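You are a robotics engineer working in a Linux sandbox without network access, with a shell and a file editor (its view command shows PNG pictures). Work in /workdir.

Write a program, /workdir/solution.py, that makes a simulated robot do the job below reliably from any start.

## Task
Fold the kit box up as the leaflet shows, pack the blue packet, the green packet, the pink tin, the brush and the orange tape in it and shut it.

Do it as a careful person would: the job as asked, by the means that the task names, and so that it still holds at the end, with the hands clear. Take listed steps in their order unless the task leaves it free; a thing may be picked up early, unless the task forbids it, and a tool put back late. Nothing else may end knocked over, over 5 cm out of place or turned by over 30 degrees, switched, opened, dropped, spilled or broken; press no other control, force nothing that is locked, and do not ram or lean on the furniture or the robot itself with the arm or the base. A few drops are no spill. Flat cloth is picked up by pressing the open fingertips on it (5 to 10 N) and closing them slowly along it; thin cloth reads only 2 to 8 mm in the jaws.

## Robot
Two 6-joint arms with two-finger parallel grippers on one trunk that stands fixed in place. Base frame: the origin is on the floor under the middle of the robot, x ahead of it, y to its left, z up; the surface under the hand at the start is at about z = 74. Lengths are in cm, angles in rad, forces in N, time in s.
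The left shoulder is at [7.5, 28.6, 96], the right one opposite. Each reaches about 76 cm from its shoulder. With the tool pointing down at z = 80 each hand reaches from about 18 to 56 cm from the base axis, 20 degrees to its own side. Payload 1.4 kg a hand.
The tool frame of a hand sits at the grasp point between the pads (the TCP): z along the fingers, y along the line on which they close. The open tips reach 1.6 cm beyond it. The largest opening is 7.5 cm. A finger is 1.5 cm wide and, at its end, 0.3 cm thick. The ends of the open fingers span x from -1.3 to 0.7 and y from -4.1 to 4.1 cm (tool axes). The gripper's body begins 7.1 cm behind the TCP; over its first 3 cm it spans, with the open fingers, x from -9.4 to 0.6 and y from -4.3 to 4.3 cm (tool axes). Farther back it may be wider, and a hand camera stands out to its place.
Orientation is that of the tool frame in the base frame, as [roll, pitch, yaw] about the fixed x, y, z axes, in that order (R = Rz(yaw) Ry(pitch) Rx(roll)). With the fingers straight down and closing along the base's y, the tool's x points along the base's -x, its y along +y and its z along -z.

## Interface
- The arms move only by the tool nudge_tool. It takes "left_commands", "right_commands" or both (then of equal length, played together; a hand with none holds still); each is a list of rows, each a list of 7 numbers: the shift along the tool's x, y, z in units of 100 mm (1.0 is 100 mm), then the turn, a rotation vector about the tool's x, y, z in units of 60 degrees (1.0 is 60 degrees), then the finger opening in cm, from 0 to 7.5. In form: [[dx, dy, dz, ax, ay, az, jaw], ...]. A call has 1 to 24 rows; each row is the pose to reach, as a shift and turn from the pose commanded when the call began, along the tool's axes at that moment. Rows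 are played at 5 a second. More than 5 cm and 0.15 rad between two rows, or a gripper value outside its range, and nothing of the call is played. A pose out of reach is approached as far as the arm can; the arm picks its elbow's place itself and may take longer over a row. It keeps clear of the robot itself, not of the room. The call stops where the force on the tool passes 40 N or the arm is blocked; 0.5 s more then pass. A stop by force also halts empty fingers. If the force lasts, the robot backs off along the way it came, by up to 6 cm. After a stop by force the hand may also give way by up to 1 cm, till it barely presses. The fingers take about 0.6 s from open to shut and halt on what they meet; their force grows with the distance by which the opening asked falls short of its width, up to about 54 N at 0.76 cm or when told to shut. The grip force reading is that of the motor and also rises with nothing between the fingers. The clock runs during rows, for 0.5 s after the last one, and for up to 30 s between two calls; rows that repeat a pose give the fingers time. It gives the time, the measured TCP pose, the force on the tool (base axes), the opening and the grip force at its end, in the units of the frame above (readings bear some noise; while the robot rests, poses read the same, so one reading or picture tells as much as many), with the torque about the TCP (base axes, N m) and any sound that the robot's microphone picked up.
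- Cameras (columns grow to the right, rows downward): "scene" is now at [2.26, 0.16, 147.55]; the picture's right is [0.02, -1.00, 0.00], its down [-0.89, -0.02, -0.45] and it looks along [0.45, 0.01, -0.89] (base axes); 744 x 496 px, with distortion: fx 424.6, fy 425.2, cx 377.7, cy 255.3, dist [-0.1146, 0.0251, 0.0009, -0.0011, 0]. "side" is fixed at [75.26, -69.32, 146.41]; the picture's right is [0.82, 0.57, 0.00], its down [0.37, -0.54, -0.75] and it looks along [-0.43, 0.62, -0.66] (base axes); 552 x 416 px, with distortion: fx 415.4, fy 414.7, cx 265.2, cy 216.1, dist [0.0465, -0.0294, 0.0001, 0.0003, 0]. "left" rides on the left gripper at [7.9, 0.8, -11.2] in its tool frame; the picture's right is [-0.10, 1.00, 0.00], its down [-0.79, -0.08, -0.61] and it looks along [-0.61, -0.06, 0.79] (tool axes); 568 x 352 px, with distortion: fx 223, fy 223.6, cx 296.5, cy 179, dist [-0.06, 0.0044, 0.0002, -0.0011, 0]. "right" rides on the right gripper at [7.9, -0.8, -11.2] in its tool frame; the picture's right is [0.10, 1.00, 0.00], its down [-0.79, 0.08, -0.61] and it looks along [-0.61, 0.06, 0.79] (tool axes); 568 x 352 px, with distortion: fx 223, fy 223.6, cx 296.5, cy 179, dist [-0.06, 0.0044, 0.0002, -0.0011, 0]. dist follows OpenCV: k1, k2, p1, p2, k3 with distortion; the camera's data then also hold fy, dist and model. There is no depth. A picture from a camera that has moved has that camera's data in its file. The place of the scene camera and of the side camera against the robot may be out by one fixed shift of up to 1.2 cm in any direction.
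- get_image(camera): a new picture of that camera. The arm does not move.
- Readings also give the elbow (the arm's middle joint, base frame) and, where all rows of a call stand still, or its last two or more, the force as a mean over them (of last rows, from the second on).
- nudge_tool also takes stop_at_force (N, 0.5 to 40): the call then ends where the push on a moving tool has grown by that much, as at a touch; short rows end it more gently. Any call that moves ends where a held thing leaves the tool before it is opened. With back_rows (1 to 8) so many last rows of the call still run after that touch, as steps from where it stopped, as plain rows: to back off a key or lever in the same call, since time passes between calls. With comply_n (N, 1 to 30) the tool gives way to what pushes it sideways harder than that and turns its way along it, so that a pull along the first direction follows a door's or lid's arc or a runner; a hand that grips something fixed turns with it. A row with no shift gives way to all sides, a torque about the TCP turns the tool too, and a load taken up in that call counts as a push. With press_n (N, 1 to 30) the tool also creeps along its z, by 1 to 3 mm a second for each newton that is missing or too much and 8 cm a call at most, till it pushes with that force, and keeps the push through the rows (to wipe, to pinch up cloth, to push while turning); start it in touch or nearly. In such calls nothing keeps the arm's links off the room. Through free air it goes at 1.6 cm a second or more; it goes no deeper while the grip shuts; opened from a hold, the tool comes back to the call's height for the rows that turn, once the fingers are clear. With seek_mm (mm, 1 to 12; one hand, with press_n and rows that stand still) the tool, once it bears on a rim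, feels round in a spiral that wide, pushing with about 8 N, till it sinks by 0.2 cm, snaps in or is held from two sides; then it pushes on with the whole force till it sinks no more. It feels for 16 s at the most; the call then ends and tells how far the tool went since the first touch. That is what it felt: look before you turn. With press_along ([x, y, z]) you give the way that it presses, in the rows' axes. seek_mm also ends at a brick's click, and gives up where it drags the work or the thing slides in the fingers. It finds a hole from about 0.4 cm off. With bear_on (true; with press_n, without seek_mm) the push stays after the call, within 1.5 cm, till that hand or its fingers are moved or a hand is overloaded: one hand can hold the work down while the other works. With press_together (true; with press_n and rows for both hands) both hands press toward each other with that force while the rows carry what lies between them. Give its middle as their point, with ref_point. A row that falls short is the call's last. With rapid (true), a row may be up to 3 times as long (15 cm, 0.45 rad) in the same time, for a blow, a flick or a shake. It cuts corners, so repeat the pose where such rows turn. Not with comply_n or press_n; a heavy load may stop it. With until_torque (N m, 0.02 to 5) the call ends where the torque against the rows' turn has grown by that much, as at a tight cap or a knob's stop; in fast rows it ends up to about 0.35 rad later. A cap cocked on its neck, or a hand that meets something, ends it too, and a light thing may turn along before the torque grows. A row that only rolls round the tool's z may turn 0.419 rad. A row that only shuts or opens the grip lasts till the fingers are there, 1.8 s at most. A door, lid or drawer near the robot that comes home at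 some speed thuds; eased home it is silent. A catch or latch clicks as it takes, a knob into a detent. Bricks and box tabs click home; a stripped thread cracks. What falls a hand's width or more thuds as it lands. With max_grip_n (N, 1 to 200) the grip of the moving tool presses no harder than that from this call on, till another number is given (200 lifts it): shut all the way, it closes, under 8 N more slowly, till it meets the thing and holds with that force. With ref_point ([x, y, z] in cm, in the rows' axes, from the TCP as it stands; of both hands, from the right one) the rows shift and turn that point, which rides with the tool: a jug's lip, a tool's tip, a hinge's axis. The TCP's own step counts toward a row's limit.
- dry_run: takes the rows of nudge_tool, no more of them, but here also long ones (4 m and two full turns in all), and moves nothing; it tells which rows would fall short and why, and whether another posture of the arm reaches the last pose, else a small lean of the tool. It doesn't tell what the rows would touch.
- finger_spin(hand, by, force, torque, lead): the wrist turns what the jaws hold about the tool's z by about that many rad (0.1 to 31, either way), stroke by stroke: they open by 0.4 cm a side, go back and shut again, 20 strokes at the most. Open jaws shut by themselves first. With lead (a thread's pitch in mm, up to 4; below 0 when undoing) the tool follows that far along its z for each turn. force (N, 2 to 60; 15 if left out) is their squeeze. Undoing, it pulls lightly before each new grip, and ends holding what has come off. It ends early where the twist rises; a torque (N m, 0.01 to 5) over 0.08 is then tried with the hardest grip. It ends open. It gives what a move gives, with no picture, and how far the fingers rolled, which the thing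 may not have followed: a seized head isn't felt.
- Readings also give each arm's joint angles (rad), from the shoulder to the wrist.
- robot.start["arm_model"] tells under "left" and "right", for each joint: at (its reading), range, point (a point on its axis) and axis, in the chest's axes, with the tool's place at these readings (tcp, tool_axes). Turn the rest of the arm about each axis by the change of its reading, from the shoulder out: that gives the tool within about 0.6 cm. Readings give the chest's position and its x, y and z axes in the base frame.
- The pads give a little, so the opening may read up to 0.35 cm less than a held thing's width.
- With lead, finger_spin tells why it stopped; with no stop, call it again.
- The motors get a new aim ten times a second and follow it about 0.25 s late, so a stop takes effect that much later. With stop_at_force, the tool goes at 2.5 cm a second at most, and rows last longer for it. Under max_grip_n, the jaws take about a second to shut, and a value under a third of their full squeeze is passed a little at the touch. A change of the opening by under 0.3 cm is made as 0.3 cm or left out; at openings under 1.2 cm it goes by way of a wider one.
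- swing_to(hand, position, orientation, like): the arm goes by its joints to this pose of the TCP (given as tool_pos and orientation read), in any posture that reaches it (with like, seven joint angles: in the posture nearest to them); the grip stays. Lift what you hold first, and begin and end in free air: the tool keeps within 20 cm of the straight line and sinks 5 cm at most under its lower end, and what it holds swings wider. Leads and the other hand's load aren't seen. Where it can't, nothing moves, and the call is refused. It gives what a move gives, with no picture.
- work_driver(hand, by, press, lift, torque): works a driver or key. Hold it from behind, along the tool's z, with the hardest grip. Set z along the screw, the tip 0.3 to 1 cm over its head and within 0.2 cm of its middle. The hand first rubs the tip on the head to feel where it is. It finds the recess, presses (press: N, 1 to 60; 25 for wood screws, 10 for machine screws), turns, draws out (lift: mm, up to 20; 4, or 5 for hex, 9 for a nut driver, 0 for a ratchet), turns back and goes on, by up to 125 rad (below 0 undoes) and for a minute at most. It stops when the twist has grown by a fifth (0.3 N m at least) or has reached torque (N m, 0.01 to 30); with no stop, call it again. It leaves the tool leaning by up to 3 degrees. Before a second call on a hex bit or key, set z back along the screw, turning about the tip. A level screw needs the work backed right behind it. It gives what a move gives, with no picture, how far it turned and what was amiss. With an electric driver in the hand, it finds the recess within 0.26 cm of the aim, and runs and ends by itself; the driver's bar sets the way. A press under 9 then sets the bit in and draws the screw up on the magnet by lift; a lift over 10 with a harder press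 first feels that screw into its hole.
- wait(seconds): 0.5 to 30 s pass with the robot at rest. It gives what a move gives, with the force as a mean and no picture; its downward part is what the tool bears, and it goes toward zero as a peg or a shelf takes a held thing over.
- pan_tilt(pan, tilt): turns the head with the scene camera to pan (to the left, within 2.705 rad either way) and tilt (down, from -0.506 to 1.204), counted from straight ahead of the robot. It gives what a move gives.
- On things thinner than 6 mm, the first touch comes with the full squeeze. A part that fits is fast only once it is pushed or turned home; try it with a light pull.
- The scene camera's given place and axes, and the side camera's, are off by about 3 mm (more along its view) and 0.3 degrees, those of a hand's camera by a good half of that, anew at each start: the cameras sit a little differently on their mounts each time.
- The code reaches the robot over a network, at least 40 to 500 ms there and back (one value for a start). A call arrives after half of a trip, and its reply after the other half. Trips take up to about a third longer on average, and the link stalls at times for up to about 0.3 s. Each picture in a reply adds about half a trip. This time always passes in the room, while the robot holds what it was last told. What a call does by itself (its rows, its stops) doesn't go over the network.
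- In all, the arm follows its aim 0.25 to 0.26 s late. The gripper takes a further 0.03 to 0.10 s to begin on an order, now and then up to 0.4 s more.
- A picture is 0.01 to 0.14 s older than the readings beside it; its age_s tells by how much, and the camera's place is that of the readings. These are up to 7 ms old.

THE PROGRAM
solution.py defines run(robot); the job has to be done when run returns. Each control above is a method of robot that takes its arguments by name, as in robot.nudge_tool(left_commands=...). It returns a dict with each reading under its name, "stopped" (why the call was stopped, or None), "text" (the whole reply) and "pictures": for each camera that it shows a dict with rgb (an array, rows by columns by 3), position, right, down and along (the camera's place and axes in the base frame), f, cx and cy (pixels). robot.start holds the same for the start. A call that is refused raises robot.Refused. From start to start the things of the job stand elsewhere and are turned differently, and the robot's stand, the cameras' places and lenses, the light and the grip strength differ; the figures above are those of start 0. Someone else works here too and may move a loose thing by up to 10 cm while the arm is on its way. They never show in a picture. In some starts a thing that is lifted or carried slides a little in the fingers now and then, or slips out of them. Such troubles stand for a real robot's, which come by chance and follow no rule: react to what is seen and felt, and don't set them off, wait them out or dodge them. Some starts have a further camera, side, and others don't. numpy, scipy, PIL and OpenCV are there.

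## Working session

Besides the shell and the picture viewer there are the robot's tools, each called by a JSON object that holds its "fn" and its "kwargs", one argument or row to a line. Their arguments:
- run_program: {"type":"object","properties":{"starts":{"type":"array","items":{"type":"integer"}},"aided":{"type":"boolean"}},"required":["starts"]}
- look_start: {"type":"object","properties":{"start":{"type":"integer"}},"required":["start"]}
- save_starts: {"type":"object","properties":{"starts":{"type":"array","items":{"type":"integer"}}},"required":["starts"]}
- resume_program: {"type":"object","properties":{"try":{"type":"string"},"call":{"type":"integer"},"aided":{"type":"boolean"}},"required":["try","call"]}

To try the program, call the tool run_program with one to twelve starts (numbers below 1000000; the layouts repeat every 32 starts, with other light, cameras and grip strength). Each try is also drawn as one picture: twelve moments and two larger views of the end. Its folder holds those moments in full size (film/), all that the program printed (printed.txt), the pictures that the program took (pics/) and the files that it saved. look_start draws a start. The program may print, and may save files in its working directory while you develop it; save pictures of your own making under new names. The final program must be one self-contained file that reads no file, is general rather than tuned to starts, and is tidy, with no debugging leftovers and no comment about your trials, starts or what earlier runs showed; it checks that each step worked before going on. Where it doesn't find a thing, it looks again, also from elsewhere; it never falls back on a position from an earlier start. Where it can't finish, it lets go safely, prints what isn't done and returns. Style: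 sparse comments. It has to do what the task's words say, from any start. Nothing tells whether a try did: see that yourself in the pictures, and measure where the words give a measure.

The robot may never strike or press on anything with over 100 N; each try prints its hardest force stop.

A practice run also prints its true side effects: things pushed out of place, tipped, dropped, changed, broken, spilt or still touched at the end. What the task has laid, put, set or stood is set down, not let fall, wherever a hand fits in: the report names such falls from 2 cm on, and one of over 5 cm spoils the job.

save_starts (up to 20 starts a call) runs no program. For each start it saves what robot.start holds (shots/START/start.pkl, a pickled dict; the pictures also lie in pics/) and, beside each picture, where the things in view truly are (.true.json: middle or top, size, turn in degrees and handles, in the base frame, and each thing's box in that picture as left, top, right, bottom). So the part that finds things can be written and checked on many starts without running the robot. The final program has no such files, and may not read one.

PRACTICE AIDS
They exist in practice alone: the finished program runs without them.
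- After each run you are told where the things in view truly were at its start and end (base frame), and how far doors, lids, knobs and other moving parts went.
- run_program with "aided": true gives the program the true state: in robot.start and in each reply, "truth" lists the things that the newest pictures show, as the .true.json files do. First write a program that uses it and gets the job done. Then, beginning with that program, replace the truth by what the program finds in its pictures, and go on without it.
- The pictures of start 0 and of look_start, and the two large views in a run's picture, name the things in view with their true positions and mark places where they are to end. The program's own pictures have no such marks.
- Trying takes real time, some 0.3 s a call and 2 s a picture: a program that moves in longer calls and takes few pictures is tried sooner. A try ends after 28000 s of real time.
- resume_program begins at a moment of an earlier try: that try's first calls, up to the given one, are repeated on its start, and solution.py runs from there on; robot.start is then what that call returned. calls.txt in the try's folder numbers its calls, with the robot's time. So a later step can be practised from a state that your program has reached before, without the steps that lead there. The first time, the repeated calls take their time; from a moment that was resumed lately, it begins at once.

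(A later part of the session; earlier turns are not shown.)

{"fn": "run_program", "kwargs": {
  "starts": [199,202,180,182,183,185,186,187,188,189,190,201]
}}

```text
start 199: the program ran to its end; ended at 1981 s after 837 calls; force stops 0; side effects: none; picture: runs/146_start199/film.png
truly, at the start (base frame, cm): kit box middle [50.3, -6.7, 74.1], turned 18.0 degrees; blue packet middle [41.4, -34.5, 74.9], turned 156.0 degrees; kit box inside top [50.3, -6.6, 74.3], turned 18.0 degrees; green packet middle [66.1, -29.0, 74.9], turned 42.0 degrees; pink tin middle [67.9, -40.1, 74.8], turned 129.0 degrees; brush middle [48.4, 43.9, 74.9], turned -131.0 degrees; orange tape middle [65.0, 32.8, 74.9], turned 135.0 degrees; kit box lid flap middle [40.0, 25.3, 74.1], turned to 0.0 degrees (shut 90.0, open 0.0); kit box lid middle [43.3, 15.1, 74.1], turned to -0.0 degrees (shut 90.0, open 0.0); kit box right lid wing middle [54.3, 19.0, 74.1], turned to 0.0 degrees (shut 90.0, open 0.0); kit box left front ear middle [41.8, -21.8, 74.1], turned to -0.0 degrees (shut 90.0, open 0.0); kit box left lid wing middle [32.0, 11.8, 74.1], turned to 0.0 degrees (shut 90.0, open 0.0); clamp bar middle [65.0, -74.0, 74.5], turned 0.0 degrees
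truly, at the end (base frame, cm): kit box middle [43.9, -5.5, 74.1], turned -2.0 degrees; blue packet middle [38.1, -1.6, 75.2], turned -92.0 degrees; kit box inside top [43.9, -5.3, 74.3], turned -2.0 degrees; green packet middle [48.3, -1.4, 75.2], turned 87.0 degrees; pink tin middle [46.2, -8.8, 75.1], turned -137.0 degrees; brush middle [43.6, -2.2, 75.2], turned 88.0 degrees; orange tape middle [39.2, -8.4, 75.2], turned 106.0 degrees; kit box left front ear middle [36.3, -14.0, 76.7], turned to 89.6 degrees (shut 90.0, open 0.0); kit box wall top middle [43.6, -14.3, 79.3], turned to 86.0 degrees (shut 90.0, open 0.0); kit box front wall middle [43.5, -14.7, 76.7], turned to 89.5 degrees (shut 90.0, open 0.0); kit box inner wall middle [43.6, -14.0, 76.8], turned to 93.1 degrees (shut 90.0, open 0.0); kit box lid flap middle [43.6, -13.5, 76.8], turned to 86.1 degrees (shut 90.0, open 0.0); kit box left back ear middle [36.9, 3.6, 76.7], turned to 89.4 degrees (shut 90.0, open 0.0)
truly, parts that move: kit box lid flap turns from 90 (shut) to 0 (open) degrees: 0 at the start, 0 to 126.5 on the way, 86.1 at the end; kit box lid turns from 90 (shut) to 0 (open) degrees: -0 at the start, -1.5 to 94.5 on the way, 93.6 at the end; kit box right lid wing turns from 90 (shut) to 0 (open) degrees: 0 at the start, 0 to 172 on the way, 93.4 at the end; kit box left front ear turns from 90 (shut) to 0 (open) degrees: -0 at the start, -10.6 to 167.3 on the way, 89.6 at the end; kit box left lid wing turns from 90 (shut) to 0 (open) degrees: 0 at the start, 0 to 172 on the way, 90 at the end; kit box left side turns from 90 (shut) to 0 (open) degrees: 0 at the start, 0 to 142.6 on the way, 89.6 at the end; kit box inner wall turns from 90 (shut) to 0 (open) degrees: -0 at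 the start, -0.4 to 124.5 on the way, 93.1 at the end; kit box back wall turns from 90 (shut) to 0 (open) degrees: -0 at the start, -1.8 to 90.5 on the way, 87.7 at the end
rolling the front wall over: the right arm fell short
folding the wing-: the left arm stopped in row 5 (left hand): the held thing left the tool; the commanded pose is now the measured one
folding the wing-: the panel is not between the fingers
folding the wing-: the panel is not between the fingers
The box is folded, packed and shut.

start 202: the program ran to its end; ended at 1640 s after 783 calls; force stops 0; side effects: none; picture: runs/146_start202/film.png
truly, at the start (base frame, cm): kit box middle [33.9, -0.2, 74.1], turned -9.0 degrees; blue packet middle [60.6, -29.5, 74.9], turned -49.0 degrees; kit box inside top [33.9, 0.0, 74.3], turned -9.0 degrees; green packet middle [36.3, -29.5, 74.9], turned 38.0 degrees; pink tin middle [28.3, -23.9, 74.8], turned 86.0 degrees; brush middle [24.5, 41.5, 74.9], turned -112.0 degrees; orange tape middle [44.3, 43.9, 74.9], turned 87.0 degrees; kit box inner wall middle [31.2, -17.4, 74.1], turned to -0.0 degrees (shut 90.0, open 0.0); kit box wall top middle [31.7, -14.6, 74.1], turned to -0.0 degrees (shut 90.0, open 0.0); kit box front wall middle [32.1, -11.7, 74.1], turned to -0.0 degrees (shut 90.0, open 0.0); kit box right front ear middle [44.6, -13.7, 74.1], turned to -0.0 degrees (shut 90.0, open 0.0); kit box left back ear middle [23.2, 13.3, 74.1], turned to 0.0 degrees (shut 90.0, open 0.0); kit box left front ear middle [19.5, -9.8, 74.1], turned to -0.0 degrees (shut 90.0, open 0.0); kit box left side middle [21.3, 1.8, 74.1], turned to 0.0 degrees (shut 90.0, open 0.0); kit box back wall middle [35.7, 11.4, 74.1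], turned to -0.0 degrees (shut 90.0, open 0.0); kit box right side middle [46.5, -2.1, 74.1], turned to 0.0 degrees (shut 90.0, open 0.0)
truly, at the end (base frame, cm): kit box middle [41.9, -3.7, 74.1], turned 14.0 degrees; blue packet middle [35.5, -0.9, 75.2], turned 104.0 degrees; kit box inside top [41.9, -3.5, 74.3], turned 14.0 degrees; green packet middle [45.3, 1.8, 75.2], turned -75.0 degrees; pink tin middle [45.3, -5.7, 75.1], turned -95.0 degrees; brush middle [40.5, -0.3, 75.2], turned 103.0 degrees; orange tape middle [38.1, -8.2, 75.2], turned 9.0 degrees; kit box left front ear middle [37.0, -14.0, 76.7], turned to 89.6 degrees (shut 90.0, open 0.0); kit box wall top middle [44.0, -12.3, 79.2], turned to 91.8 degrees (shut 90.0, open 0.0); kit box front wall middle [44.1, -12.6, 76.7], turned to 89.4 degrees (shut 90.0, open 0.0); kit box inner wall middle [43.9, -11.9, 76.7], turned to 87.4 degrees (shut 90.0, open 0.0); kit box lid flap middle [43.8, -11.5, 77.1], turned to 87.1 degrees (shut 90.0, open 0.0); kit box left side middle [32.0, -6.1, 76.7], turned to 89.6 degrees (shut 90.0, open 0.0); kit box left lid wing middle [32.4, -5.6, 77.2], turned to 89.3 degrees (shut 90.0, open 0.0)
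truly, parts that move: kit box inner wall turns from 90 (shut) to 0 (open) degrees: -0 at the start, -0 to 124.1 on the way, 87.4 at the end; kit box wall top turns from 90 (shut) to 0 (open) degrees: -0 at the start, -1.9 to 93.1 on the way, 91.8 at the end; kit box front wall turns from 90 (shut) to 0 (open) degrees: -0 at the start, -0.6 to 91.3 on the way, 89.4 at the end; kit box right front ear turns from 90 (shut) to 0 (open) degrees: -0 at the start, -32.5 to 153.9 on the way, 89.6 at the end; kit box left back ear turns from 90 (shut) to 0 (open) degrees: 0 at the start, -67.2 to 167.1 on the way, 89.4 at the end; kit box left front ear turns from 90 (shut) to 0 (open) degrees: -0 at the start, -67.2 to 165.8 on the way, 89.6 at the end; kit box left side turns from 90 (shut) to 0 (open) degrees: 0 at the start, 0 to 158.9 on the way, 89.6 at the end; kit box back wall turns from 90 (shut) to 0 (open) degrees: -0 at the start, -2.2 to 90.5 on the way, 87.6 at the end
creasing the side+: the left arm stopped in row 16 (left hand): the arm was blocked (hand on something outside); the commanded pose is now the measured one
The box is folded, packed and shut.

start 180: the program ran to its end; ended at 1738 s after 782 calls; force stops 0; side effects: none; picture: runs/146_start180/film.png
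truly, at the start (base frame, cm): kit box middle [50.6, -3.9, 74.1], turned 19.0 degrees; blue packet middle [44.5, -31.5, 74.9], turned -136.0 degrees; kit box inside top [50.5, -3.8, 74.3], turned 19.0 degrees; green packet middle [58.8, -40.7, 74.9], turned 97.0 degrees; pink tin middle [61.9, -27.0, 74.8], turned -106.0 degrees; brush middle [38.6, 37.3, 74.9], turned 53.0 degrees; orange tape middle [65.7, 25.1, 74.9], turned 80.0 degrees; kit box left back ear middle [34.8, 3.1, 74.1], turned to 0.0 degrees (shut 90.0, open 0.0); kit box left lid wing middle [32.1, 14.4, 74.1], turned to 0.0 degrees (shut 90.0, open 0.0); kit box left side middle [38.5, -8.0, 74.1], turned to 0.0 degrees (shut 90.0, open 0.0); kit box lid middle [43.3, 17.8, 74.1], turned to -0.0 degrees (shut 90.0, open 0.0); kit box back wall middle [46.8, 7.2, 74.1], turned to -0.0 degrees (shut 90.0, open 0.0); kit box lid flap middle [39.8, 28.0, 74.1], turned to 0.0 degrees (shut 90.0, open 0.0); kit box left front ear middle [42.3, -19.1, 74.1], turned to -0.0 degrees (shut 90.0, open 0.0); kit box right lid wing middle [54.2, 21.9, 74.1], turned to 0.0 degrees (shut 90.0, open 0.0); kit box right back ear middle [58.9, 11.2, 74.1], turned to 0.0 degrees (shut 90.0, open 0.0)
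truly, at the end (base frame, cm): kit box middle [45.2, -6.4, 74.1], turned 8.0 degrees; blue packet middle [39.0, -3.4, 75.2], turned -81.0 degrees; kit box inside top [45.2, -6.2, 74.3], turned 8.0 degrees; green packet middle [49.6, -2.3, 75.2], turned -82.0 degrees; pink tin middle [48.8, -9.0, 75.1], turned -7.0 degrees; brush middle [44.4, -2.8, 75.2], turned -83.0 degrees; orange tape middle [40.9, -10.7, 75.2], turned 7.0 degrees; kit box left front ear middle [39.3, -16.1, 76.7], turned to 89.6 degrees (shut 90.0, open 0.0); kit box wall top middle [46.5, -15.1, 79.3], turned to 88.8 degrees (shut 90.0, open 0.0); kit box front wall middle [46.5, -15.5, 76.7], turned to 89.5 degrees (shut 90.0, open 0.0); kit box inner wall middle [46.4, -14.8, 76.8], turned to 91.1 degrees (shut 90.0, open 0.0); kit box left side middle [35.2, -7.8, 76.7], turned to 89.6 degrees (shut 90.0, open 0.0); kit box lid flap middle [46.4, -14.3, 76.6], turned to 84.8 degrees (shut 90.0, open 0.0); kit box left lid wing middle [35.5, -7.3, 77.0], turned to 89.1 degrees (shut 90.0, open 0.0)
truly, parts that move: kit box left back ear turns from 90 (shut) to 0 (open) degrees: 0 at the start, -39.9 to 164.2 on the way, 89.8 at the end; kit box left lid wing turns from 90 (shut) to 0 (open) degrees: 0 at the start, 0 to 172 on the way, 89.1 at the end; kit box left side turns from 90 (shut) to 0 (open) degrees: 0 at the start, 0 to 151 on the way, 89.6 at the end; kit box lid turns from 90 (shut) to 0 (open) degrees: -0 at the start, -1 to 94.5 on the way, 94.1 at the end; kit box back wall turns from 90 (shut) to 0 (open) degrees: -0 at the start, -1.3 to 90.5 on the way, 87.7 at the end; kit box lid flap turns from 90 (shut) to 0 (open) degrees: 0 at the start, 0 to 125.6 on the way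, 84.8 at the end; kit box left front ear turns from 90 (shut) to 0 (open) degrees: -0 at the start, -39.9 to 166.7 on the way, 89.6 at the end; kit box right lid wing turns from 90 (shut) to 0 (open) degrees: 0 at the start, 0 to 172 on the way, 91.6 at the end
The box is folded, packed and shut.

start 182: the program ran to its end; ended at 1511 s after 768 calls; force stops 0; side effects: none; picture: runs/146_start182/film.png
truly, at the start (base frame, cm): kit box middle [46.0, -13.7, 74.1], turned -20.0 degrees; blue packet middle [37.3, -50.1, 74.9], turned -148.0 degrees; kit box inside top [46.0, -13.6, 74.3], turned -20.0 degrees; green packet middle [58.0, -46.4, 74.9], turned 2.0 degrees; pink tin middle [47.7, -47.8, 74.8], turned 32.0 degrees; brush middle [48.7, 35.7, 74.9], turned 133.0 degrees; orange tape middle [40.0, 32.8, 74.9], turned 117.0 degrees; kit box inner wall middle [39.9, -30.1, 74.1], turned to -0.0 degrees (shut 90.0, open 0.0); kit box wall top middle [40.9, -27.4, 74.1], turned to -0.0 degrees (shut 90.0, open 0.0); kit box front wall middle [41.9, -24.7, 74.1], turned to -0.0 degrees (shut 90.0, open 0.0); kit box left front ear middle [29.9, -20.3, 74.1], turned to -0.0 degrees (shut 90.0, open 0.0); kit box left side middle [34.0, -9.3, 74.1], turned to 0.0 degrees (shut 90.0, open 0.0); kit box right front ear middle [53.8, -29.2, 74.1], turned to -0.0 degrees (shut 90.0, open 0.0); kit box right side middle [57.9, -18.2, 74.1], turned to 0.0 degrees (shut 90.0, open 0.0); kit box back wall middle [50.0, -2.7, 74.1], turned to -0.0 degrees (shut 90.0, open 0.0); kit box left back ear middle [38.1, 1.6, 74.1], turned to 0.0 degrees (shut 90.0, open 0.0)
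truly, at the end (base frame, cm): kit box middle [44.5, -9.6, 74.1], turned 4.0 degrees; blue packet middle [38.6, -7.0, 75.2], turned -85.0 degrees; kit box inside top [44.5, -9.4, 74.3], turned 4.0 degrees; green packet middle [48.7, -5.7, 75.2], turned 95.0 degrees; pink tin middle [47.7, -12.5, 75.1], turned 149.0 degrees; brush middle [43.7, -6.1, 75.2], turned 94.0 degrees; kit box left front ear middle [37.9, -18.9, 76.7], turned to 89.6 degrees (shut 90.0, open 0.0); kit box wall top middle [45.1, -18.4, 79.3], turned to 89.5 degrees (shut 90.0, open 0.0); kit box front wall middle [45.1, -18.7, 76.7], turned to 89.5 degrees (shut 90.0, open 0.0); kit box inner wall middle [45.1, -18.1, 76.7], turned to 91.0 degrees (shut 90.0, open 0.0); kit box lid flap middle [45.1, -17.6, 76.6], turned to 84.0 degrees (shut 90.0, open 0.0); kit box left side middle [34.4, -10.3, 76.7], turned to 89.6 degrees (shut 90.0, open 0.0); kit box left lid wing middle [34.8, -9.8, 77.0], turned to 89.8 degrees (shut 90.0, open 0.0); kit box right front ear middle [52.3, -17.9, 76.7], turned to 89.6 degrees (shut 90.0, open 0.0); kit box lid middle [44.5, -8.9, 79.0], turned to 94.3 degrees (shut 90.0, open 0.0)
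truly, parts that move: kit box inner wall turns from 90 (shut) to 0 (open) degrees: -0 at the start, -0.2 to 122.3 on the way, 91 at the end; kit box wall top turns from 90 (shut) to 0 (open) degrees: -0 at the start, -2 to 89.5 on the way, 89.5 at the end; kit box front wall turns from 90 (shut) to 0 (open) degrees: -0 at the start, -0.9 to 91.2 on the way, 89.5 at the end; kit box left front ear turns from 90 (shut) to 0 (open) degrees: -0 at the start, -42.3 to 168.4 on the way, 89.6 at the end; kit box left side turns from 90 (shut) to 0 (open) degrees: 0 at the start, 0 to 151.7 on the way, 89.6 at the end; kit box right front ear turns from 90 (shut) to 0 (open) degrees: -0 at the start, -38 to 160.1 on the way, 89.6 at the end; kit box right side turns from 90 (shut) to 0 (open) degrees: 0 at the start, 0 to 150.4 on the way, 89.6 at the end; kit box back wall turns from 90 (shut) to 0 (open) degrees: -0 at the start, -1.8 to 90.5 on the way, 87.7 at the end
folding the back ear-: the right arm fell short
folding the back ear-: the right arm fell short
folding the wing-: the panel is not between the fingers
The box is folded, packed and shut.

start 183: the program ran to its end; ended at 1703 s after 807 calls; force stops 0; side effects: none; picture: runs/146_start183/film.png
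truly, at the start (base frame, cm): kit box middle [40.2, -7.6, 74.1], turned 20.0 degrees; blue packet middle [43.5, -41.7, 74.9], turned 97.0 degrees; kit box inside top [40.1, -7.4, 74.3], turned 20.0 degrees; green packet middle [71.5, -21.8, 74.9], turned -70.0 degrees; pink tin middle [51.2, -42.3, 74.8], turned -177.0 degrees; brush middle [32.9, 43.5, 74.9], turned -116.0 degrees; orange tape middle [41.8, 33.3, 74.9], turned -92.0 degrees; kit box lid middle [32.2, 13.9, 74.1], turned to -0.0 degrees (shut 90.0, open 0.0); kit box back wall middle [36.1, 3.4, 74.1], turned to -0.0 degrees (shut 90.0, open 0.0); kit box left lid wing middle [21.1, 10.2, 74.1], turned to 0.0 degrees (shut 90.0, open 0.0); kit box left back ear middle [24.2, -1.1, 74.1], turned to 0.0 degrees (shut 90.0, open 0.0); kit box left side middle [28.3, -12.0, 74.1], turned to 0.0 degrees (shut 90.0, open 0.0); kit box right lid wing middle [43.0, 18.3, 74.1], turned to 0.0 degrees (shut 90.0, open 0.0); kit box left front ear middle [32.4, -23.0, 74.1], turned to -0.0 degrees (shut 90.0, open 0.0); kit box lid flap middle [28.4, 24.0, 74.1], turned to 0.0 degrees (shut 90.0, open 0.0); kit box right back ear middle [48.0, 7.8, 74.1], turned to 0.0 degrees (shut 90.0, open 0.0)
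truly, at the end (base frame, cm): kit box middle [46.4, -7.1, 74.1], turned 10.0 degrees; blue packet middle [40.1, -4.3, 75.2], turned -80.0 degrees; kit box inside top [46.4, -6.9, 74.3], turned 10.0 degrees; green packet middle [50.3, -2.2, 75.2], turned 100.0 degrees; pink tin middle [49.8, -9.4, 75.1], turned -62.0 degrees; kit box left front ear middle [40.9, -17.0, 76.7], turned to 89.6 degrees (shut 90.0, open 0.0); kit box wall top middle [48.0, -15.8, 79.3], turned to 88.8 degrees (shut 90.0, open 0.0); kit box left side middle [36.4, -8.9, 76.7], turned to 89.6 degrees (shut 90.0, open 0.0); kit box left lid wing middle [36.8, -8.4, 77.2], turned to 88.3 degrees (shut 90.0, open 0.0); kit box front wall middle [48.1, -16.1, 76.7], turned to 89.4 degrees (shut 90.0, open 0.0); kit box inner wall middle [47.9, -15.4, 76.8], turned to 90.4 degrees (shut 90.0, open 0.0); kit box lid flap middle [47.9, -14.9, 77.0], turned to 86.8 degrees (shut 90.0, open 0.0)
truly, parts that move: kit box lid turns from 90 (shut) to 0 (open) degrees: -0 at the start, -0.4 to 94.5 on the way, 93 at the end; kit box back wall turns from 90 (shut) to 0 (open) degrees: -0 at the start, -2.2 to 90.5 on the way, 87.7 at the end; kit box left lid wing turns from 90 (shut) to 0 (open) degrees: 0 at the start, 0 to 172 on the way, 88.3 at the end; kit box left back ear turns from 90 (shut) to 0 (open) degrees: 0 at the start, -64.5 to 166.3 on the way, 89.8 at the end; kit box left side turns from 90 (shut) to 0 (open) degrees: 0 at the start, 0 to 157 on the way, 89.6 at the end; kit box right lid wing turns from 90 (shut) to 0 (open) degrees: 0 at the start, 0 to 172 on the way, 92.4 at the end; kit box left front ear turns from 90 (shut) to 0 (open) degrees: -0 at the start, -57.7 to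 167.6 on the way, 89.6 at the end; kit box lid flap turns from 90 (shut) to 0 (open) degrees: 0 at the start, 0 to 125.1 on the way, 86.8 at the end
folding the back ear-: the right arm fell short
folding the back ear-: the right arm fell short
folding the wing-: the panel is not between the fingers
folding the wing-: the panel is not between the fingers
folding the wing-: the left arm stopped in row 8 (left hand): the held thing left the tool; the commanded pose is now the measured one
The box is folded, packed and shut.

start 185: the program ran to its end; ended at 1946 s after 837 calls; force stops 1, the hardest at 40 N; side effects: none; picture: runs/146_start185/film.png
truly, at the start (base frame, cm): kit box middle [52.4, -6.8, 74.1], turned 28.0 degrees; blue packet middle [48.2, -40.0, 74.9], turned 32.0 degrees; kit box inside top [52.3, -6.7, 74.3], turned 28.0 degrees; green packet middle [59.6, -37.2, 74.9], turned -148.0 degrees; pink tin middle [75.1, -38.5, 74.8], turned 47.0 degrees; brush middle [44.3, 35.1, 74.9], turned 137.0 degrees; orange tape middle [57.6, 42.8, 74.9], turned 95.0 degrees; kit box left lid wing middle [31.2, 8.4, 74.1], turned to 0.0 degrees (shut 90.0, open 0.0); kit box left back ear middle [35.7, -2.4, 74.1], turned to 0.0 degrees (shut 90.0, open 0.0); kit box lid middle [41.7, 13.5, 74.1], turned to -0.0 degrees (shut 90.0, open 0.0); kit box lid flap middle [36.7, 23.0, 74.1], turned to 0.0 degrees (shut 90.0, open 0.0); kit box back wall middle [46.9, 3.6, 74.1], turned to -0.0 degrees (shut 90.0, open 0.0); kit box left side middle [41.1, -12.7, 74.1], turned to 0.0 degrees (shut 90.0, open 0.0); kit box right lid wing middle [51.9, 19.2, 74.1], turned to 0.0 degrees (shut 90.0, open 0.0); kit box left front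 ear middle [46.6, -23.1, 74.1], turned to -0.0 degrees (shut 90.0, open 0.0); kit box right back ear middle [58.2, 9.4, 74.1], turned to 0.0 degrees (shut 90.0, open 0.0)
truly, at the end (base frame, cm): kit box middle [47.6, 6.9, 74.1], turned 167.0 degrees; blue packet middle [50.7, 1.7, 75.2], turned 77.0 degrees; kit box inside top [47.5, 6.7, 74.3], turned 167.0 degrees; green packet middle [41.0, 4.0, 75.2], turned -101.0 degrees; pink tin middle [43.9, 11.5, 75.1], turned 157.0 degrees; brush middle [45.6, 3.0, 75.2], turned 77.0 degrees; orange tape middle [51.5, 9.5, 75.2], turned -9.0 degrees; kit box right front ear middle [42.4, 17.1, 76.7], turned to 89.6 degrees (shut 90.0, open 0.0); kit box right side middle [37.6, 9.1, 76.7], turned to 89.6 degrees (shut 90.0, open 0.0); kit box right lid wing middle [38.0, 8.6, 76.9], turned to 89.7 degrees (shut 90.0, open 0.0); kit box wall top middle [49.5, 15.5, 79.3], turned to 90.4 degrees (shut 90.0, open 0.0); kit box front wall middle [49.6, 15.8, 76.7], turned to 89.5 degrees (shut 90.0, open 0.0); kit box inner wall middle [49.4, 15.2, 76.7], turned to 90.1 degrees (shut 90.0, open 0.0); kit box lid flap middle [49.3, 14.8, 76.5], turned to 84.0 degrees (shut 90.0, open 0.0)
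truly, parts that move: kit box left lid wing turns from 90 (shut) to 0 (open) degrees: 0 at the start, 0 to 172 on the way, 93.2 at the end; kit box left back ear turns from 90 (shut) to 0 (open) degrees: 0 at the start, -39.7 to 167.5 on the way, 89.8 at the end; kit box lid turns from 90 (shut) to 0 (open) degrees: -0 at the start, -1.6 to 94.5 on the way, 94.4 at the end; kit box lid flap turns from 90 (shut) to 0 (open) degrees: 0 at the start, 0 to 120.9 on the way, 84 at the end; kit box back wall turns from 90 (shut) to 0 (open) degrees: -0 at the start, -1.7 to 90.5 on the way, 87.7 at the end; kit box left side turns from 90 (shut) to 0 (open) degrees: 0 at the start, 0 to 151 on the way, 89.6 at the end; kit box right lid wing turns from 90 (shut) to 0 (open) degrees: 0 at the start, 0 to 172 on the way, 89.7 at the end; kit box left front ear turns from 90 (shut) to 0 (open) degrees: -0 at the start, -39.8 to 154 on the way, 89.6 at the end
folding the side-: the right arm stopped in row 1 (right hand): the force on the tool passed its limit at 40 N (the readings are from after the stop); the commanded pose is now the measured one
lifting the inner wall: the right arm stopped in row 2 (right hand): the arm was blocked (hand on something outside); the commanded pose is now the measured one
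lifting the inner wall: the right arm stopped in row 5 (right hand): the arm was blocked (hand on something outside); the commanded pose is now the measured one
The box is folded, packed and shut.

start 186: the program ran to its end; ended at 1484 s after 734 calls; force stops 0; side effects: none; picture: runs/146_start186/film.png
truly, at the start (base frame, cm): kit box middle [45.2, -9.2, 74.1], turned 1.0 degrees; blue packet middle [34.6, -35.9, 74.9], turned -77.0 degrees; kit box inside top [45.2, -9.0, 74.3], turned 1.0 degrees; green packet middle [45.2, -47.8, 74.9], turned 29.0 degrees; pink tin middle [48.6, -38.7, 74.8], turned 44.0 degrees; brush middle [37.7, 34.7, 74.9], turned -91.0 degrees; orange tape middle [65.9, 20.7, 74.9], turned -64.0 degrees; kit box left front ear middle [32.8, -21.2, 74.1], turned to -0.0 degrees (shut 90.0, open 0.0); kit box left side middle [32.5, -9.5, 74.1], turned to 0.0 degrees (shut 90.0, open 0.0); kit box front wall middle [45.5, -20.9, 74.1], turned to -0.0 degrees (shut 90.0, open 0.0); kit box wall top middle [45.6, -23.8, 74.1], turned to -0.0 degrees (shut 90.0, open 0.0); kit box inner wall middle [45.7, -26.6, 74.1], turned to -0.0 degrees (shut 90.0, open 0.0); kit box lid flap middle [44.4, 24.5, 74.1], turned to 0.0 degrees (shut 90.0, open 0.0); kit box left lid wing middle [33.0, 13.8, 74.1], turned to 0.0 degrees (shut 90.0, open 0.0); kit box left back ear middle [32.2, 2.2, 74.1], turned to 0.0 degrees (shut 90.0, open 0.0); kit box right front ear middle [58.2, -20.6, 74.1], turned to -0.0 degrees (shut 90.0, open 0.0)
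truly, at the end (base frame, cm): kit box middle [41.3, -7.1, 74.1], turned 1.0 degrees; blue packet middle [35.7, -3.9, 75.2], turned 91.0 degrees; kit box inside top [41.3, -6.9, 74.3], turned 1.0 degrees; green packet middle [45.8, -3.2, 75.2], turned 91.0 degrees; pink tin middle [44.4, -10.2, 75.1], turned 143.0 degrees; brush middle [41.1, -3.4, 75.2], turned 90.0 degrees; orange tape middle [36.9, -10.4, 75.2], turned -155.0 degrees; kit box left front ear middle [34.2, -16.0, 76.7], turned to 89.6 degrees (shut 90.0, open 0.0); kit box wall top middle [41.4, -15.9, 79.3], turned to 86.9 degrees (shut 90.0, open 0.0); kit box front wall middle [41.4, -16.3, 76.7], turned to 89.5 degrees (shut 90.0, open 0.0); kit box inner wall middle [41.4, -15.6, 76.8], turned to 93.6 degrees (shut 90.0, open 0.0); kit box lid flap middle [41.4, -15.2, 76.7], turned to 84.3 degrees (shut 90.0, open 0.0); kit box left back ear middle [33.9, 1.7, 76.7], turned to 89.5 degrees (shut 90.0, open 0.0); kit box left side middle [31.1, -7.2, 76.7], turned to 89.5 degrees (shut 90.0, open 0.0); kit box left lid wing middle [31.6, -6.8, 77.0], turned to 89.7 degrees (shut 90.0, open 0.0); kit box right front ear middle [48.6, -15.9, 76.7], turned to 89.6 degrees (shut 90.0, open 0.0)
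truly, parts that move: kit box left front ear turns from 90 (shut) to 0 (open) degrees: -0 at the start, -44.5 to 168.9 on the way, 89.6 at the end; kit box left side turns from 90 (shut) to 0 (open) degrees: 0 at the start, 0 to 152.4 on the way, 89.5 at the end; kit box front wall turns from 90 (shut) to 0 (open) degrees: -0 at the start, -3.1 to 91.8 on the way, 89.5 at the end; kit box wall top turns from 90 (shut) to 0 (open) degrees: -0 at the start, -4.9 to 86.9 on the way, 86.9 at the end; kit box inner wall turns from 90 (shut) to 0 (open) degrees: -0 at the start, -0 to 123.3 on the way, 93.6 at the end; kit box lid flap turns from 90 (shut) to 0 (open) degrees: 0 at the start, 0 to 117.8 on the way, 84.3 at the end; kit box left lid wing turns from 90 (shut) to 0 (open) degrees: 0 at the start, 0 to 172 on the way, 89.7 at the end; kit box left back ear turns from 90 (shut) to 0 (open) degrees: 0 at the start, -44.5 to 165 on the way, 89.5 at the end
The box is folded, packed and shut.

start 187: the program ran to its end; ended at 1551 s after 738 calls; force stops 0; side effects: none; picture: runs/146_start187/film.png
truly, at the start (base frame, cm): kit box middle [44.3, -5.6, 74.1], turned 5.0 degrees; blue packet middle [36.0, -42.2, 74.9], turned -77.0 degrees; kit box inside top [44.3, -5.4, 74.3], turned 5.0 degrees; green packet middle [52.5, -47.4, 74.9], turned 61.0 degrees; pink tin middle [57.8, -34.0, 74.8], turned 19.0 degrees; brush middle [42.0, 37.0, 74.9], turned -46.0 degrees; orange tape middle [62.8, 32.6, 74.9], turned -150.0 degrees; kit box lid flap middle [41.6, 28.0, 74.1], turned to 0.0 degrees (shut 90.0, open 0.0); kit box left lid wing middle [30.8, 16.7, 74.1], turned to 0.0 degrees (shut 90.0, open 0.0); kit box lid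 middle [42.5, 17.3, 74.1], turned to 0.0 degrees (shut 90.0, open 0.0); kit box left front ear middle [32.6, -18.3, 74.1], turned to -0.0 degrees (shut 90.0, open 0.0); kit box right lid wing middle [54.1, 18.6, 74.1], turned to 0.0 degrees (shut 90.0, open 0.0); kit box inner wall middle [45.7, -23.0, 74.1], turned to -0.0 degrees (shut 90.0, open 0.0); kit box left back ear middle [30.7, 5.1, 74.1], turned to 0.0 degrees (shut 90.0, open 0.0); kit box wall top middle [45.4, -20.1, 74.1], turned to -0.0 degrees (shut 90.0, open 0.0)
truly, at the end (base frame, cm): kit box middle [46.6, -5.7, 74.1], turned 11.0 degrees; blue packet middle [40.3, -3.5, 75.2], turned 101.0 degrees; kit box inside top [46.5, -5.5, 74.3], turned 11.0 degrees; green packet middle [50.3, -1.2, 75.2], turned 101.0 degrees; pink tin middle [50.1, -7.9, 75.1], turned 91.0 degrees; brush middle [45.2, -1.7, 75.2], turned -79.0 degrees; orange tape middle [42.0, -9.9, 75.2], turned 141.0 degrees; kit box left front ear middle [41.1, -15.7, 76.7], turned to 89.6 degrees (shut 90.0, open 0.0); kit box wall top middle [48.2, -14.4, 79.3], turned to 89.9 degrees (shut 90.0, open 0.0); kit box left side middle [36.6, -7.6, 76.7], turned to 89.6 degrees (shut 90.0, open 0.0); kit box front wall middle [48.3, -14.7, 76.7], turned to 89.5 degrees (shut 90.0, open 0.0); kit box inner wall middle [48.1, -14.1, 76.7], turned to 90.6 degrees (shut 90.0, open 0.0); kit box left lid wing middle [36.9, -7.0, 76.9], turned to 89.3 degrees (shut 90.0, open 0.0); kit box lid flap middle [48.1, -13.6, 76.5], turned to 83.9 degrees (shut 90.0, open 0.0)
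truly, parts that move: kit box lid flap turns from 90 (shut) to 0 (open) degrees: 0 at the start, 0 to 118.9 on the way, 83.9 at the end; kit box left lid wing turns from 90 (shut) to 0 (open) degrees: 0 at the start, 0 to 172 on the way, 89.3 at the end; kit box lid turns from 90 (shut) to 0 (open) degrees: 0 at the start, -0.4 to 94.5 on the way, 94.3 at the end; kit box left front ear turns from 90 (shut) to 0 (open) degrees: -0 at the start, -39.7 to 168.7 on the way, 89.6 at the end; kit box right lid wing turns from 90 (shut) to 0 (open) degrees: 0 at the start, 0 to 172 on the way, 91.1 at the end; kit box inner wall turns from 90 (shut) to 0 (open) degrees: -0 at the start, -0.3 to 123 on the way, 90.6 at the end; kit box left back ear turns from 90 (shut) to 0 (open) degrees: 0 at the start, -39.7 to 165.6 on the way, 89.8 at the end; kit box wall top turns from 90 (shut) to 0 (open) degrees: -0 at the start, -2.3 to 89.9 on the way, 89.9 at the end
The box is folded, packed and shut.

start 188: the program ran to its end; ended at 407 s after 203 calls; force stops 1, the hardest at 40 N; side effects: none; picture: runs/146_start188/film.png
truly, at the start (base frame, cm): kit box middle [40.6, -6.8, 74.1], turned -5.0 degrees; blue packet middle [69.1, -23.1, 74.9], turned 122.0 degrees; kit box inside top [40.6, -6.6, 74.3], turned -5.0 degrees; green packet middle [37.5, -47.3, 74.9], turned -149.0 degrees; pink tin middle [35.6, -39.2, 74.8], turned 13.0 degrees; brush middle [43.2, 41.1, 74.9], turned 91.0 degrees; orange tape middle [51.2, 31.7, 74.9], turned -87.0 degrees; kit box left back ear middle [28.9, 5.9, 74.1], turned to 0.0 degrees (shut 90.0, open 0.0); kit box front wall middle [39.7, -18.4, 74.1], turned to -0.0 degrees (shut 90.0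, open 0.0); kit box wall top middle [39.5, -21.3, 74.1], turned to -0.0 degrees (shut 90.0, open 0.0); kit box inner wall middle [39.2, -24.2, 74.1], turned to -0.0 degrees (shut 90.0, open 0.0); kit box left front ear middle [27.0, -17.5, 74.1], turned to -0.0 degrees (shut 90.0, open 0.0); kit box left lid wing middle [30.8, 17.4, 74.1], turned to 0.0 degrees (shut 90.0, open 0.0); kit box back wall middle [41.5, 4.9, 74.1], turned to -0.0 degrees (shut 90.0, open 0.0); kit box lid middle [42.4, 16.1, 74.1], turned to 0.0 degrees (shut 90.0, open 0.0); kit box left side middle [27.9, -5.7, 74.1], turned to 0.0 degrees (shut 90.0, open 0.0)
truly, at the end (base frame, cm): kit box middle [31.8, -5.5, 74.1], turned -5.0 degrees; blue packet middle [69.1, -23.1, 74.9], turned 122.0 degrees; kit box inside top [31.8, -5.3, 74.3], turned -5.0 degrees; green packet middle [37.5, -47.3, 74.9], turned -149.0 degrees; pink tin middle [35.6, -39.2, 74.8], turned 13.0 degrees; brush middle [43.2, 41.1, 74.9], turned 91.0 degrees; orange tape middle [51.2, 31.7, 74.9], turned -87.0 degrees; kit box lid flap middle [34.6, 28.1, 74.2], turned to 0.0 degrees (shut 90.0, open 0.0); kit box inner wall middle [30.3, -22.9, 74.2], turned to -0.0 degrees (shut 90.0, open 0.0); kit box left lid wing middle [22.1, 18.7, 74.2], turned to 0.1 degrees (shut 90.0, open 0.0); kit box wall top middle [30.5, -20.0, 74.2], turned to -0.0 degrees (shut 90.0, open 0.0); kit box left front ear middle [19.7, -16.2, 76.5], turned to -0.9 degrees (shut 90.0, open 0.0); kit box lid middle [33.7, 17.4, 74.1], turned to 0.0 degrees (shut 90.0, open 0.0); kit box front wall middle [30.8, -17.2, 74.2], turned to 0.3 degrees (shut 90.0, open 0.0); kit box right front ear middle [43.3, -18.3, 74.8], turned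 to 0.8 degrees (shut 90.0, open 0.0); kit box left back ear middle [21.7, 7.1, 76.5], turned to -1.1 degrees (shut 90.0, open 0.0)
truly, parts that move: kit box left back ear turns from 90 (shut) to 0 (open) degrees: 0 at the start, -2.6 to 0.3 on the way, -1.1 at the end; kit box front wall turns from 90 (shut) to 0 (open) degrees: -0 at the start, -0 to 0.3 on the way, 0.3 at the end; kit box wall top turns from 90 (shut) to 0 (open) degrees: -0 at the start, -0 to -0 on the way, -0 at the end; kit box inner wall turns from 90 (shut) to 0 (open) degrees: -0 at the start, -0 to -0 on the way, -0 at the end; kit box left front ear turns from 90 (shut) to 0 (open) degrees: -0 at the start, -2 to 0.1 on the way, -0.9 at the end; kit box left lid wing turns from 90 (shut) to 0 (open) degrees: 0 at the start, 0 to 0.1 on the way, 0.1 at the end; kit box back wall turns from 90 (shut) to 0 (open) degrees: -0 at the start, -0.3 to 3.7 on the way, -0 at the end; kit box lid turns from 90 (shut) to 0 (open) degrees: 0 at the start, -0.2 to 0.3 on the way, 0 at the end
folding the side-: the right arm stopped in row 1 (right hand): the force on the tool passed its limit at 40 N (the readings are from after the stop); the commanded pose is now the measured one
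folding the side+: the panel is not between the fingers
folding the side+: no posture for the stroke
folding the side+: no posture for the stroke
folding the side+: no posture for the stroke
folding the side+: no posture for the stroke
folding the side+: no posture for the stroke
folding the side+: no posture for the stroke
folding the side+: no posture for the stroke
folding the side+: no posture for the stroke
folding the side+: no posture for the stroke
folding the side+: no posture for the stroke
folding the side+: no posture for the stroke
folding the side+: no posture for the stroke
folding the side+: no posture for the stroke
folding the side+: no posture for the stroke
folding the side+: no posture for the stroke
Stopped: folding the side+ is not done. Not done: standing the sides up; turning the ears in; rolling the front wall over; folding the lid's wings and flap; packing; shutting the lid.

start 189: the program ran to its end; ended at 2471 s after 1184 calls; force stops 1, the hardest at 40 N; side effects: none; picture: runs/146_start189/film.png
truly, at the start (base frame, cm): kit box middle [52.3, -10.4, 74.1], turned 14.0 degrees; blue packet middle [49.1, -47.2, 74.9], turned 163.0 degrees; kit box inside top [52.3, -10.2, 74.3], turned 14.0 degrees; green packet middle [52.8, -37.2, 74.9], turned 50.0 degrees; pink tin middle [66.1, -37.0, 74.8], turned -148.0 degrees; brush middle [41.4, 41.9, 74.9], turned 26.0 degrees; orange tape middle [50.4, 33.9, 74.9], turned -16.0 degrees; kit box lid flap middle [44.1, 22.3, 74.1], turned to 0.0 degrees (shut 90.0, open 0.0); kit box left front ear middle [42.8, -24.9, 74.1], turned to -0.0 degrees (shut 90.0, open 0.0); kit box lid middle [46.7, 11.8, 74.1], turned to 0.0 degrees (shut 90.0, open 0.0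); kit box left lid wing middle [35.3, 9.3, 74.1], turned to 0.0 degrees (shut 90.0, open 0.0); kit box right lid wing middle [58.0, 15.0, 74.1], turned to 0.0 degrees (shut 90.0, open 0.0)
truly, at the end (base frame, cm): kit box middle [46.0, -30.6, 74.1], turned 5.0 degrees; blue packet middle [38.7, -26.2, 75.2], turned -79.0 degrees; kit box inside top [46.0, -30.4, 74.3], turned 5.0 degrees; green packet middle [51.7, -28.9, 75.2], turned 67.0 degrees; pink tin middle [48.7, -33.8, 75.1], turned -46.0 degrees; brush middle [45.8, -25.4, 75.2], turned -88.0 degrees; orange tape middle [42.5, -32.3, 75.2], turned -168.0 degrees; kit box left front ear middle [39.6, -40.0, 76.8], turned to 89.6 degrees (shut 90.0, open 0.0); kit box left side middle [35.9, -31.5, 76.7], turned to 89.0 degrees (shut 90.0, open 0.0); kit box wall top middle [46.8, -39.4, 79.3], turned to 84.7 degrees (shut 90.0, open 0.0); kit box left lid wing middle [34.5, -15.9, 84.0], turned to 74.1 degrees (shut 90.0, open 0.0); kit box inner wall middle [46.8, -39.0, 76.8], turned to 94.5 degrees (shut 90.0, open 0.0); kit box front wall middle [46.8, -39.7, 76.7], turned to 89.5 degrees (shut 90.0, open 0.0); kit box left back ear middle [37.9, -22.1, 76.7], turned to 83.1 degrees (shut 90.0, open 0.0); kit box lid flap middle [44.4, -11.7, 92.7], turned to 58.7 degrees (shut 90.0, open 0.0); kit box right front ear middle [54.0, -38.8, 76.8], turned to 89.6 degrees (shut 90.0, open 0.0)
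truly, parts that move: kit box lid flap turns from 90 (shut) to 0 (open) degrees: 0 at the start, 0 to 117.5 on the way, 58.7 at the end; kit box left front ear turns from 90 (shut) to 0 (open) degrees: -0 at the start, -21.5 to 168.2 on the way, 89.6 at the end; kit box lid turns from 90 (shut) to 0 (open) degrees: 0 at the start, -0.7 to 115.9 on the way, 75.1 at the end; kit box left lid wing turns from 90 (shut) to 0 (open) degrees: 0 at the start, 0 to 172 on the way, 74.1 at the end; kit box right lid wing turns from 90 (shut) to 0 (open) degrees: 0 at the start, 0 to 172 on the way, 93.1 at the end; kit box left side turns from 90 (shut) to 0 (open) degrees: 0 at the start, 0 to 144.8 on the way, 89 at the end; kit box inner wall turns from 90 (shut) to 0 (open) degrees: -0 at the start, -0.7 to 124.8 on the way, 94.5 at the end; kit box back wall turns from 90 (shut) to 0 (open) degrees: -0 at the start, -2.2 to 20.3 on the way, 12.1 at the end
folding the back ear-: no postures for both hands
folding the flap: the left arm fell short
packing the blue packet: missed the blue packet
packing the blue packet: the right arm stopped in row 8 (right hand): the force on the tool passed its limit at 40 N (the readings are from after the stop); the commanded pose is now the measured one
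packing the blue packet: the blue packet is not under the hand
packing the blue packet: the blue packet is not under the hand
packing the blue packet: the blue packet is not under the hand
packing: packing the blue packet is not done
packing the blue packet: the blue packet is not under the hand
packing the blue packet: the blue packet is not under the hand
packing the blue packet: the blue packet is not under the hand
packing the blue packet: the blue packet is not under the hand
packing the blue packet: the blue packet is not under the hand
packing: packing the blue packet is not done
packing the brush: the brush is not under the hand
packing the blue packet: the blue packet is not under the hand
packing the blue packet: the blue packet is not under the hand
packing the blue packet: the blue packet is not under the hand
packing the blue packet: the blue packet is not under the hand
packing the blue packet: the blue packet is not under the hand
packing the blue packet: the blue packet is not under the hand
packing: packing the blue packet is not done
shutting the lid: the box is not seen where it should be
shutting the lid: the box is not seen where it should be
shutting the lid: the box is not seen where it should be
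shutting the lid: the box is not seen where it should be
The box is folded, packed and shut.

start 190: the program ran to its end; ended at 1505 s after 682 calls; force stops 1, the hardest at 40 N; side effects: none; picture: runs/146_start190/film.png
truly, at the start (base frame, cm): kit box middle [46.7, 8.3, 74.1], turned -176.0 degrees; blue packet middle [37.9, -36.4, 74.9], turned 12.0 degrees; kit box inside top [46.7, 8.2, 74.3], turned -176.0 degrees; green packet middle [51.3, -35.0, 74.9], turned 3.0 degrees; pink tin middle [61.0, -31.7, 74.8], turned 164.0 degrees; brush middle [50.4, 57.9, 74.9], turned 32.0 degrees; orange tape middle [36.7, 47.9, 74.9], turned 125.0 degrees; kit box inner wall middle [45.6, 25.8, 74.1], turned to -0.0 degrees (shut 90.0, open 0.0); kit box lid flap middle [48.7, -25.3, 74.1], turned to 0.0 degrees (shut 90.0, open 0.0); kit box right lid wing middle [36.4, -15.6, 74.1], turned to 0.0 degrees (shut 90.0, open 0.0); kit box wall top middle [45.7, 22.9, 74.1], turned to -0.0 degrees (shut 90.0, open 0.0); kit box right front ear middle [33.2, 19.3, 74.1], turned to -0.0 degrees (shut 90.0, open 0.0); kit box front wall middle [45.9, 20.0, 74.1], turned to -0.0 degrees (shut 90.0, open 0.0); kit box lid middle [48.1, -14.5, 74.1], turned to 0.0 degrees (shut 90.0, open 0.0); clamp bar middle [60.0, -64.0, 74.5], turned 0.0 degrees
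truly, at the end (base frame, cm): kit box middle [43.6, 6.1, 74.1], turned 175.0 degrees; blue packet middle [47.4, 2.2, 75.2], turned 85.0 degrees; kit box inside top [43.6, 5.9, 74.3], turned 175.0 degrees; green packet middle [37.4, 2.5, 75.2], turned 85.0 degrees; pink tin middle [39.4, 9.8, 75.1], turned -117.0 degrees; brush middle [42.2, 2.0, 75.2], turned -96.0 degrees; orange tape middle [47.2, 9.3, 75.2], turned 0.0 degrees; kit box right front ear middle [37.2, 15.5, 76.7], turned to 89.6 degrees (shut 90.0, open 0.0); kit box wall top middle [44.4, 14.9, 79.3], turned to 89.9 degrees (shut 90.0, open 0.0); kit box front wall middle [44.5, 15.2, 76.7], turned to 89.5 degrees (shut 90.0, open 0.0); kit box inner wall middle [44.4, 14.6, 76.7], turned to 90.6 degrees (shut 90.0, open 0.0); kit box lid flap middle [44.4, 14.1, 76.5], turned to 83.9 degrees (shut 90.0, open 0.0); kit box right side middle [33.5, 7.0, 76.7], turned to 89.6 degrees (shut 90.0, open 0.0); kit box right lid wing middle [33.9, 6.5, 76.9], turned to 89.5 degrees (shut 90.0, open 0.0)
truly, parts that move: kit box inner wall turns from 90 (shut) to 0 (open) degrees: -0 at the start, -0 to 124 on the way, 90.6 at the end; kit box lid flap turns from 90 (shut) to 0 (open) degrees: 0 at the start, 0 to 119.1 on the way, 83.9 at the end; kit box right lid wing turns from 90 (shut) to 0 (open) degrees: 0 at the start, 0 to 172 on the way, 89.5 at the end; kit box wall top turns from 90 (shut) to 0 (open) degrees: -0 at the start, -2.2 to 89.9 on the way, 89.9 at the end; kit box right front ear turns from 90 (shut) to 0 (open) degrees: -0 at the start, -41.6 to 166.1 on the way, 89.6 at the end; kit box front wall turns from 90 (shut) to 0 (open) degrees: -0 at the start, -1.1 to 92 on the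 way, 89.5 at the end; kit box lid turns from 90 (shut) to 0 (open) degrees: 0 at the start, -1.9 to 94.5 on the way, 94.4 at the end; kit box right side turns from 90 (shut) to 0 (open) degrees: 0 at the start, 0 to 151.4 on the way, 89.6 at the end
folding the side+: the left arm stopped in row 1 (left hand): the force on the tool passed its limit at 40 N (the readings are from after the stop); the commanded pose is now the measured one
The box is folded, packed and shut.

start 201: the program ran to its end; ended at 1437 s after 720 calls; force stops 0; side effects: none; picture: runs/146_start201/film.png
truly, at the start (base frame, cm): kit box middle [45.4, 5.5, 74.1], turned 38.0 degrees; blue packet middle [32.1, -30.2, 74.9], turned 56.0 degrees; kit box inside top [45.3, 5.7, 74.3], turned 38.0 degrees; green packet middle [46.7, -33.5, 74.9], turned -21.0 degrees; pink tin middle [57.4, -23.6, 74.8], turned 35.0 degrees; brush middle [63.5, 46.6, 74.9], turned 135.0 degrees; orange tape middle [35.7, 57.0, 74.9], turned 71.0 degrees; kit box left lid wing middle [21.9, 16.7, 74.1], turned to 0.0 degrees (shut 90.0, open 0.0); kit box lid middle [31.3, 23.6, 74.1], turned to -0.0 degrees (shut 90.0, open 0.0); kit box back wall middle [38.2, 14.8, 74.1], turned to -0.0 degrees (shut 90.0, open 0.0); kit box left back ear middle [28.2, 7.0, 74.2], turned to 0.0 degrees (shut 90.0, open 0.0); kit box lid flap middle [24.7, 32.1, 74.1], turned to 0.0 degrees (shut 90.0, open 0.0); kit box right lid wing middle [40.4, 31.1, 74.1], turned to 0.0 degrees (shut 90.0, open 0.0); kit box right back ear middle [48.3, 22.5, 74.1], turned to 0.0 degrees (shut 90.0, open 0.0); kit box left side middle [35.3, -2.3, 74.1], turned to 0.0 degrees (shut 90.0, open 0.0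); kit box right side middle [55.4, 13.3, 74.1], turned to 0.0 degrees (shut 90.0, open 0.0)
truly, at the end (base frame, cm): kit box middle [43.2, -7.1, 74.1], turned 5.0 degrees; blue packet middle [37.3, -3.9, 75.2], turned 95.0 degrees; kit box inside top [43.2, -7.0, 74.3], turned 5.0 degrees; green packet middle [47.6, -2.5, 75.2], turned 95.0 degrees; pink tin middle [46.4, -9.5, 75.1], turned 122.0 degrees; brush middle [42.4, -2.5, 75.2], turned 95.0 degrees; orange tape middle [38.4, -11.1, 75.2], turned -104.0 degrees; kit box left front ear middle [36.8, -16.6, 76.7], turned to 89.6 degrees (shut 90.0, open 0.0); kit box wall top middle [44.0, -16.0, 79.2], turned to 92.4 degrees (shut 90.0, open 0.0); kit box front wall middle [44.0, -16.3, 76.7], turned to 89.5 degrees (shut 90.0, open 0.0); kit box inner wall middle [44.0, -15.6, 76.7], turned to 86.8 degrees (shut 90.0, open 0.0); kit box lid flap middle [43.9, -15.1, 77.1], turned to 87.2 degrees (shut 90.0, open 0.0); kit box left side middle [33.1, -8.0, 76.7], turned to 89.6 degrees (shut 90.0, open 0.0); kit box left lid wing middle [33.5, -7.6, 77.2], turned to 89.4 degrees (shut 90.0, open 0.0); kit box right front ear middle [51.2, -15.3, 76.7], turned to 89.6 degrees (shut 90.0, open 0.0); kit box lid middle [43.2, -6.4, 79.2], turned to 92.5 degrees (shut 90.0, open 0.0)
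truly, parts that move: kit box left lid wing turns from 90 (shut) to 0 (open) degrees: 0 at the start, 0 to 172 on the way, 89.4 at the end; kit box lid turns from 90 (shut) to 0 (open) degrees: -0 at the start, -2.5 to 94.5 on the way, 92.5 at the end; kit box back wall turns from 90 (shut) to 0 (open) degrees: -0 at the start, -1.2 to 90.5 on the way, 87.7 at the end; kit box left back ear turns from 90 (shut) to 0 (open) degrees: 0 at the start, -45.4 to 168.3 on the way, 89.7 at the end; kit box lid flap turns from 90 (shut) to 0 (open) degrees: 0 at the start, 0 to 134.1 on the way, 87.2 at the end; kit box right lid wing turns from 90 (shut) to 0 (open) degrees: 0 at the start, 0 to 172 on the way, 91 at the end; kit box right back ear turns from 90 (shut) to 0 (open) degrees: 0 at the start, -77.5 to 161.1 on the way, 89.6 at the end; kit box left side turns from 90 (shut) to 0 (open) degrees: 0 at the start, 0 to 152.5 on the way, 89.6 at the end
shutting the lid: the right arm stopped in row 6 (right hand): the held thing left the tool; the commanded pose is now the measured one
The box is folded, packed and shut.
```

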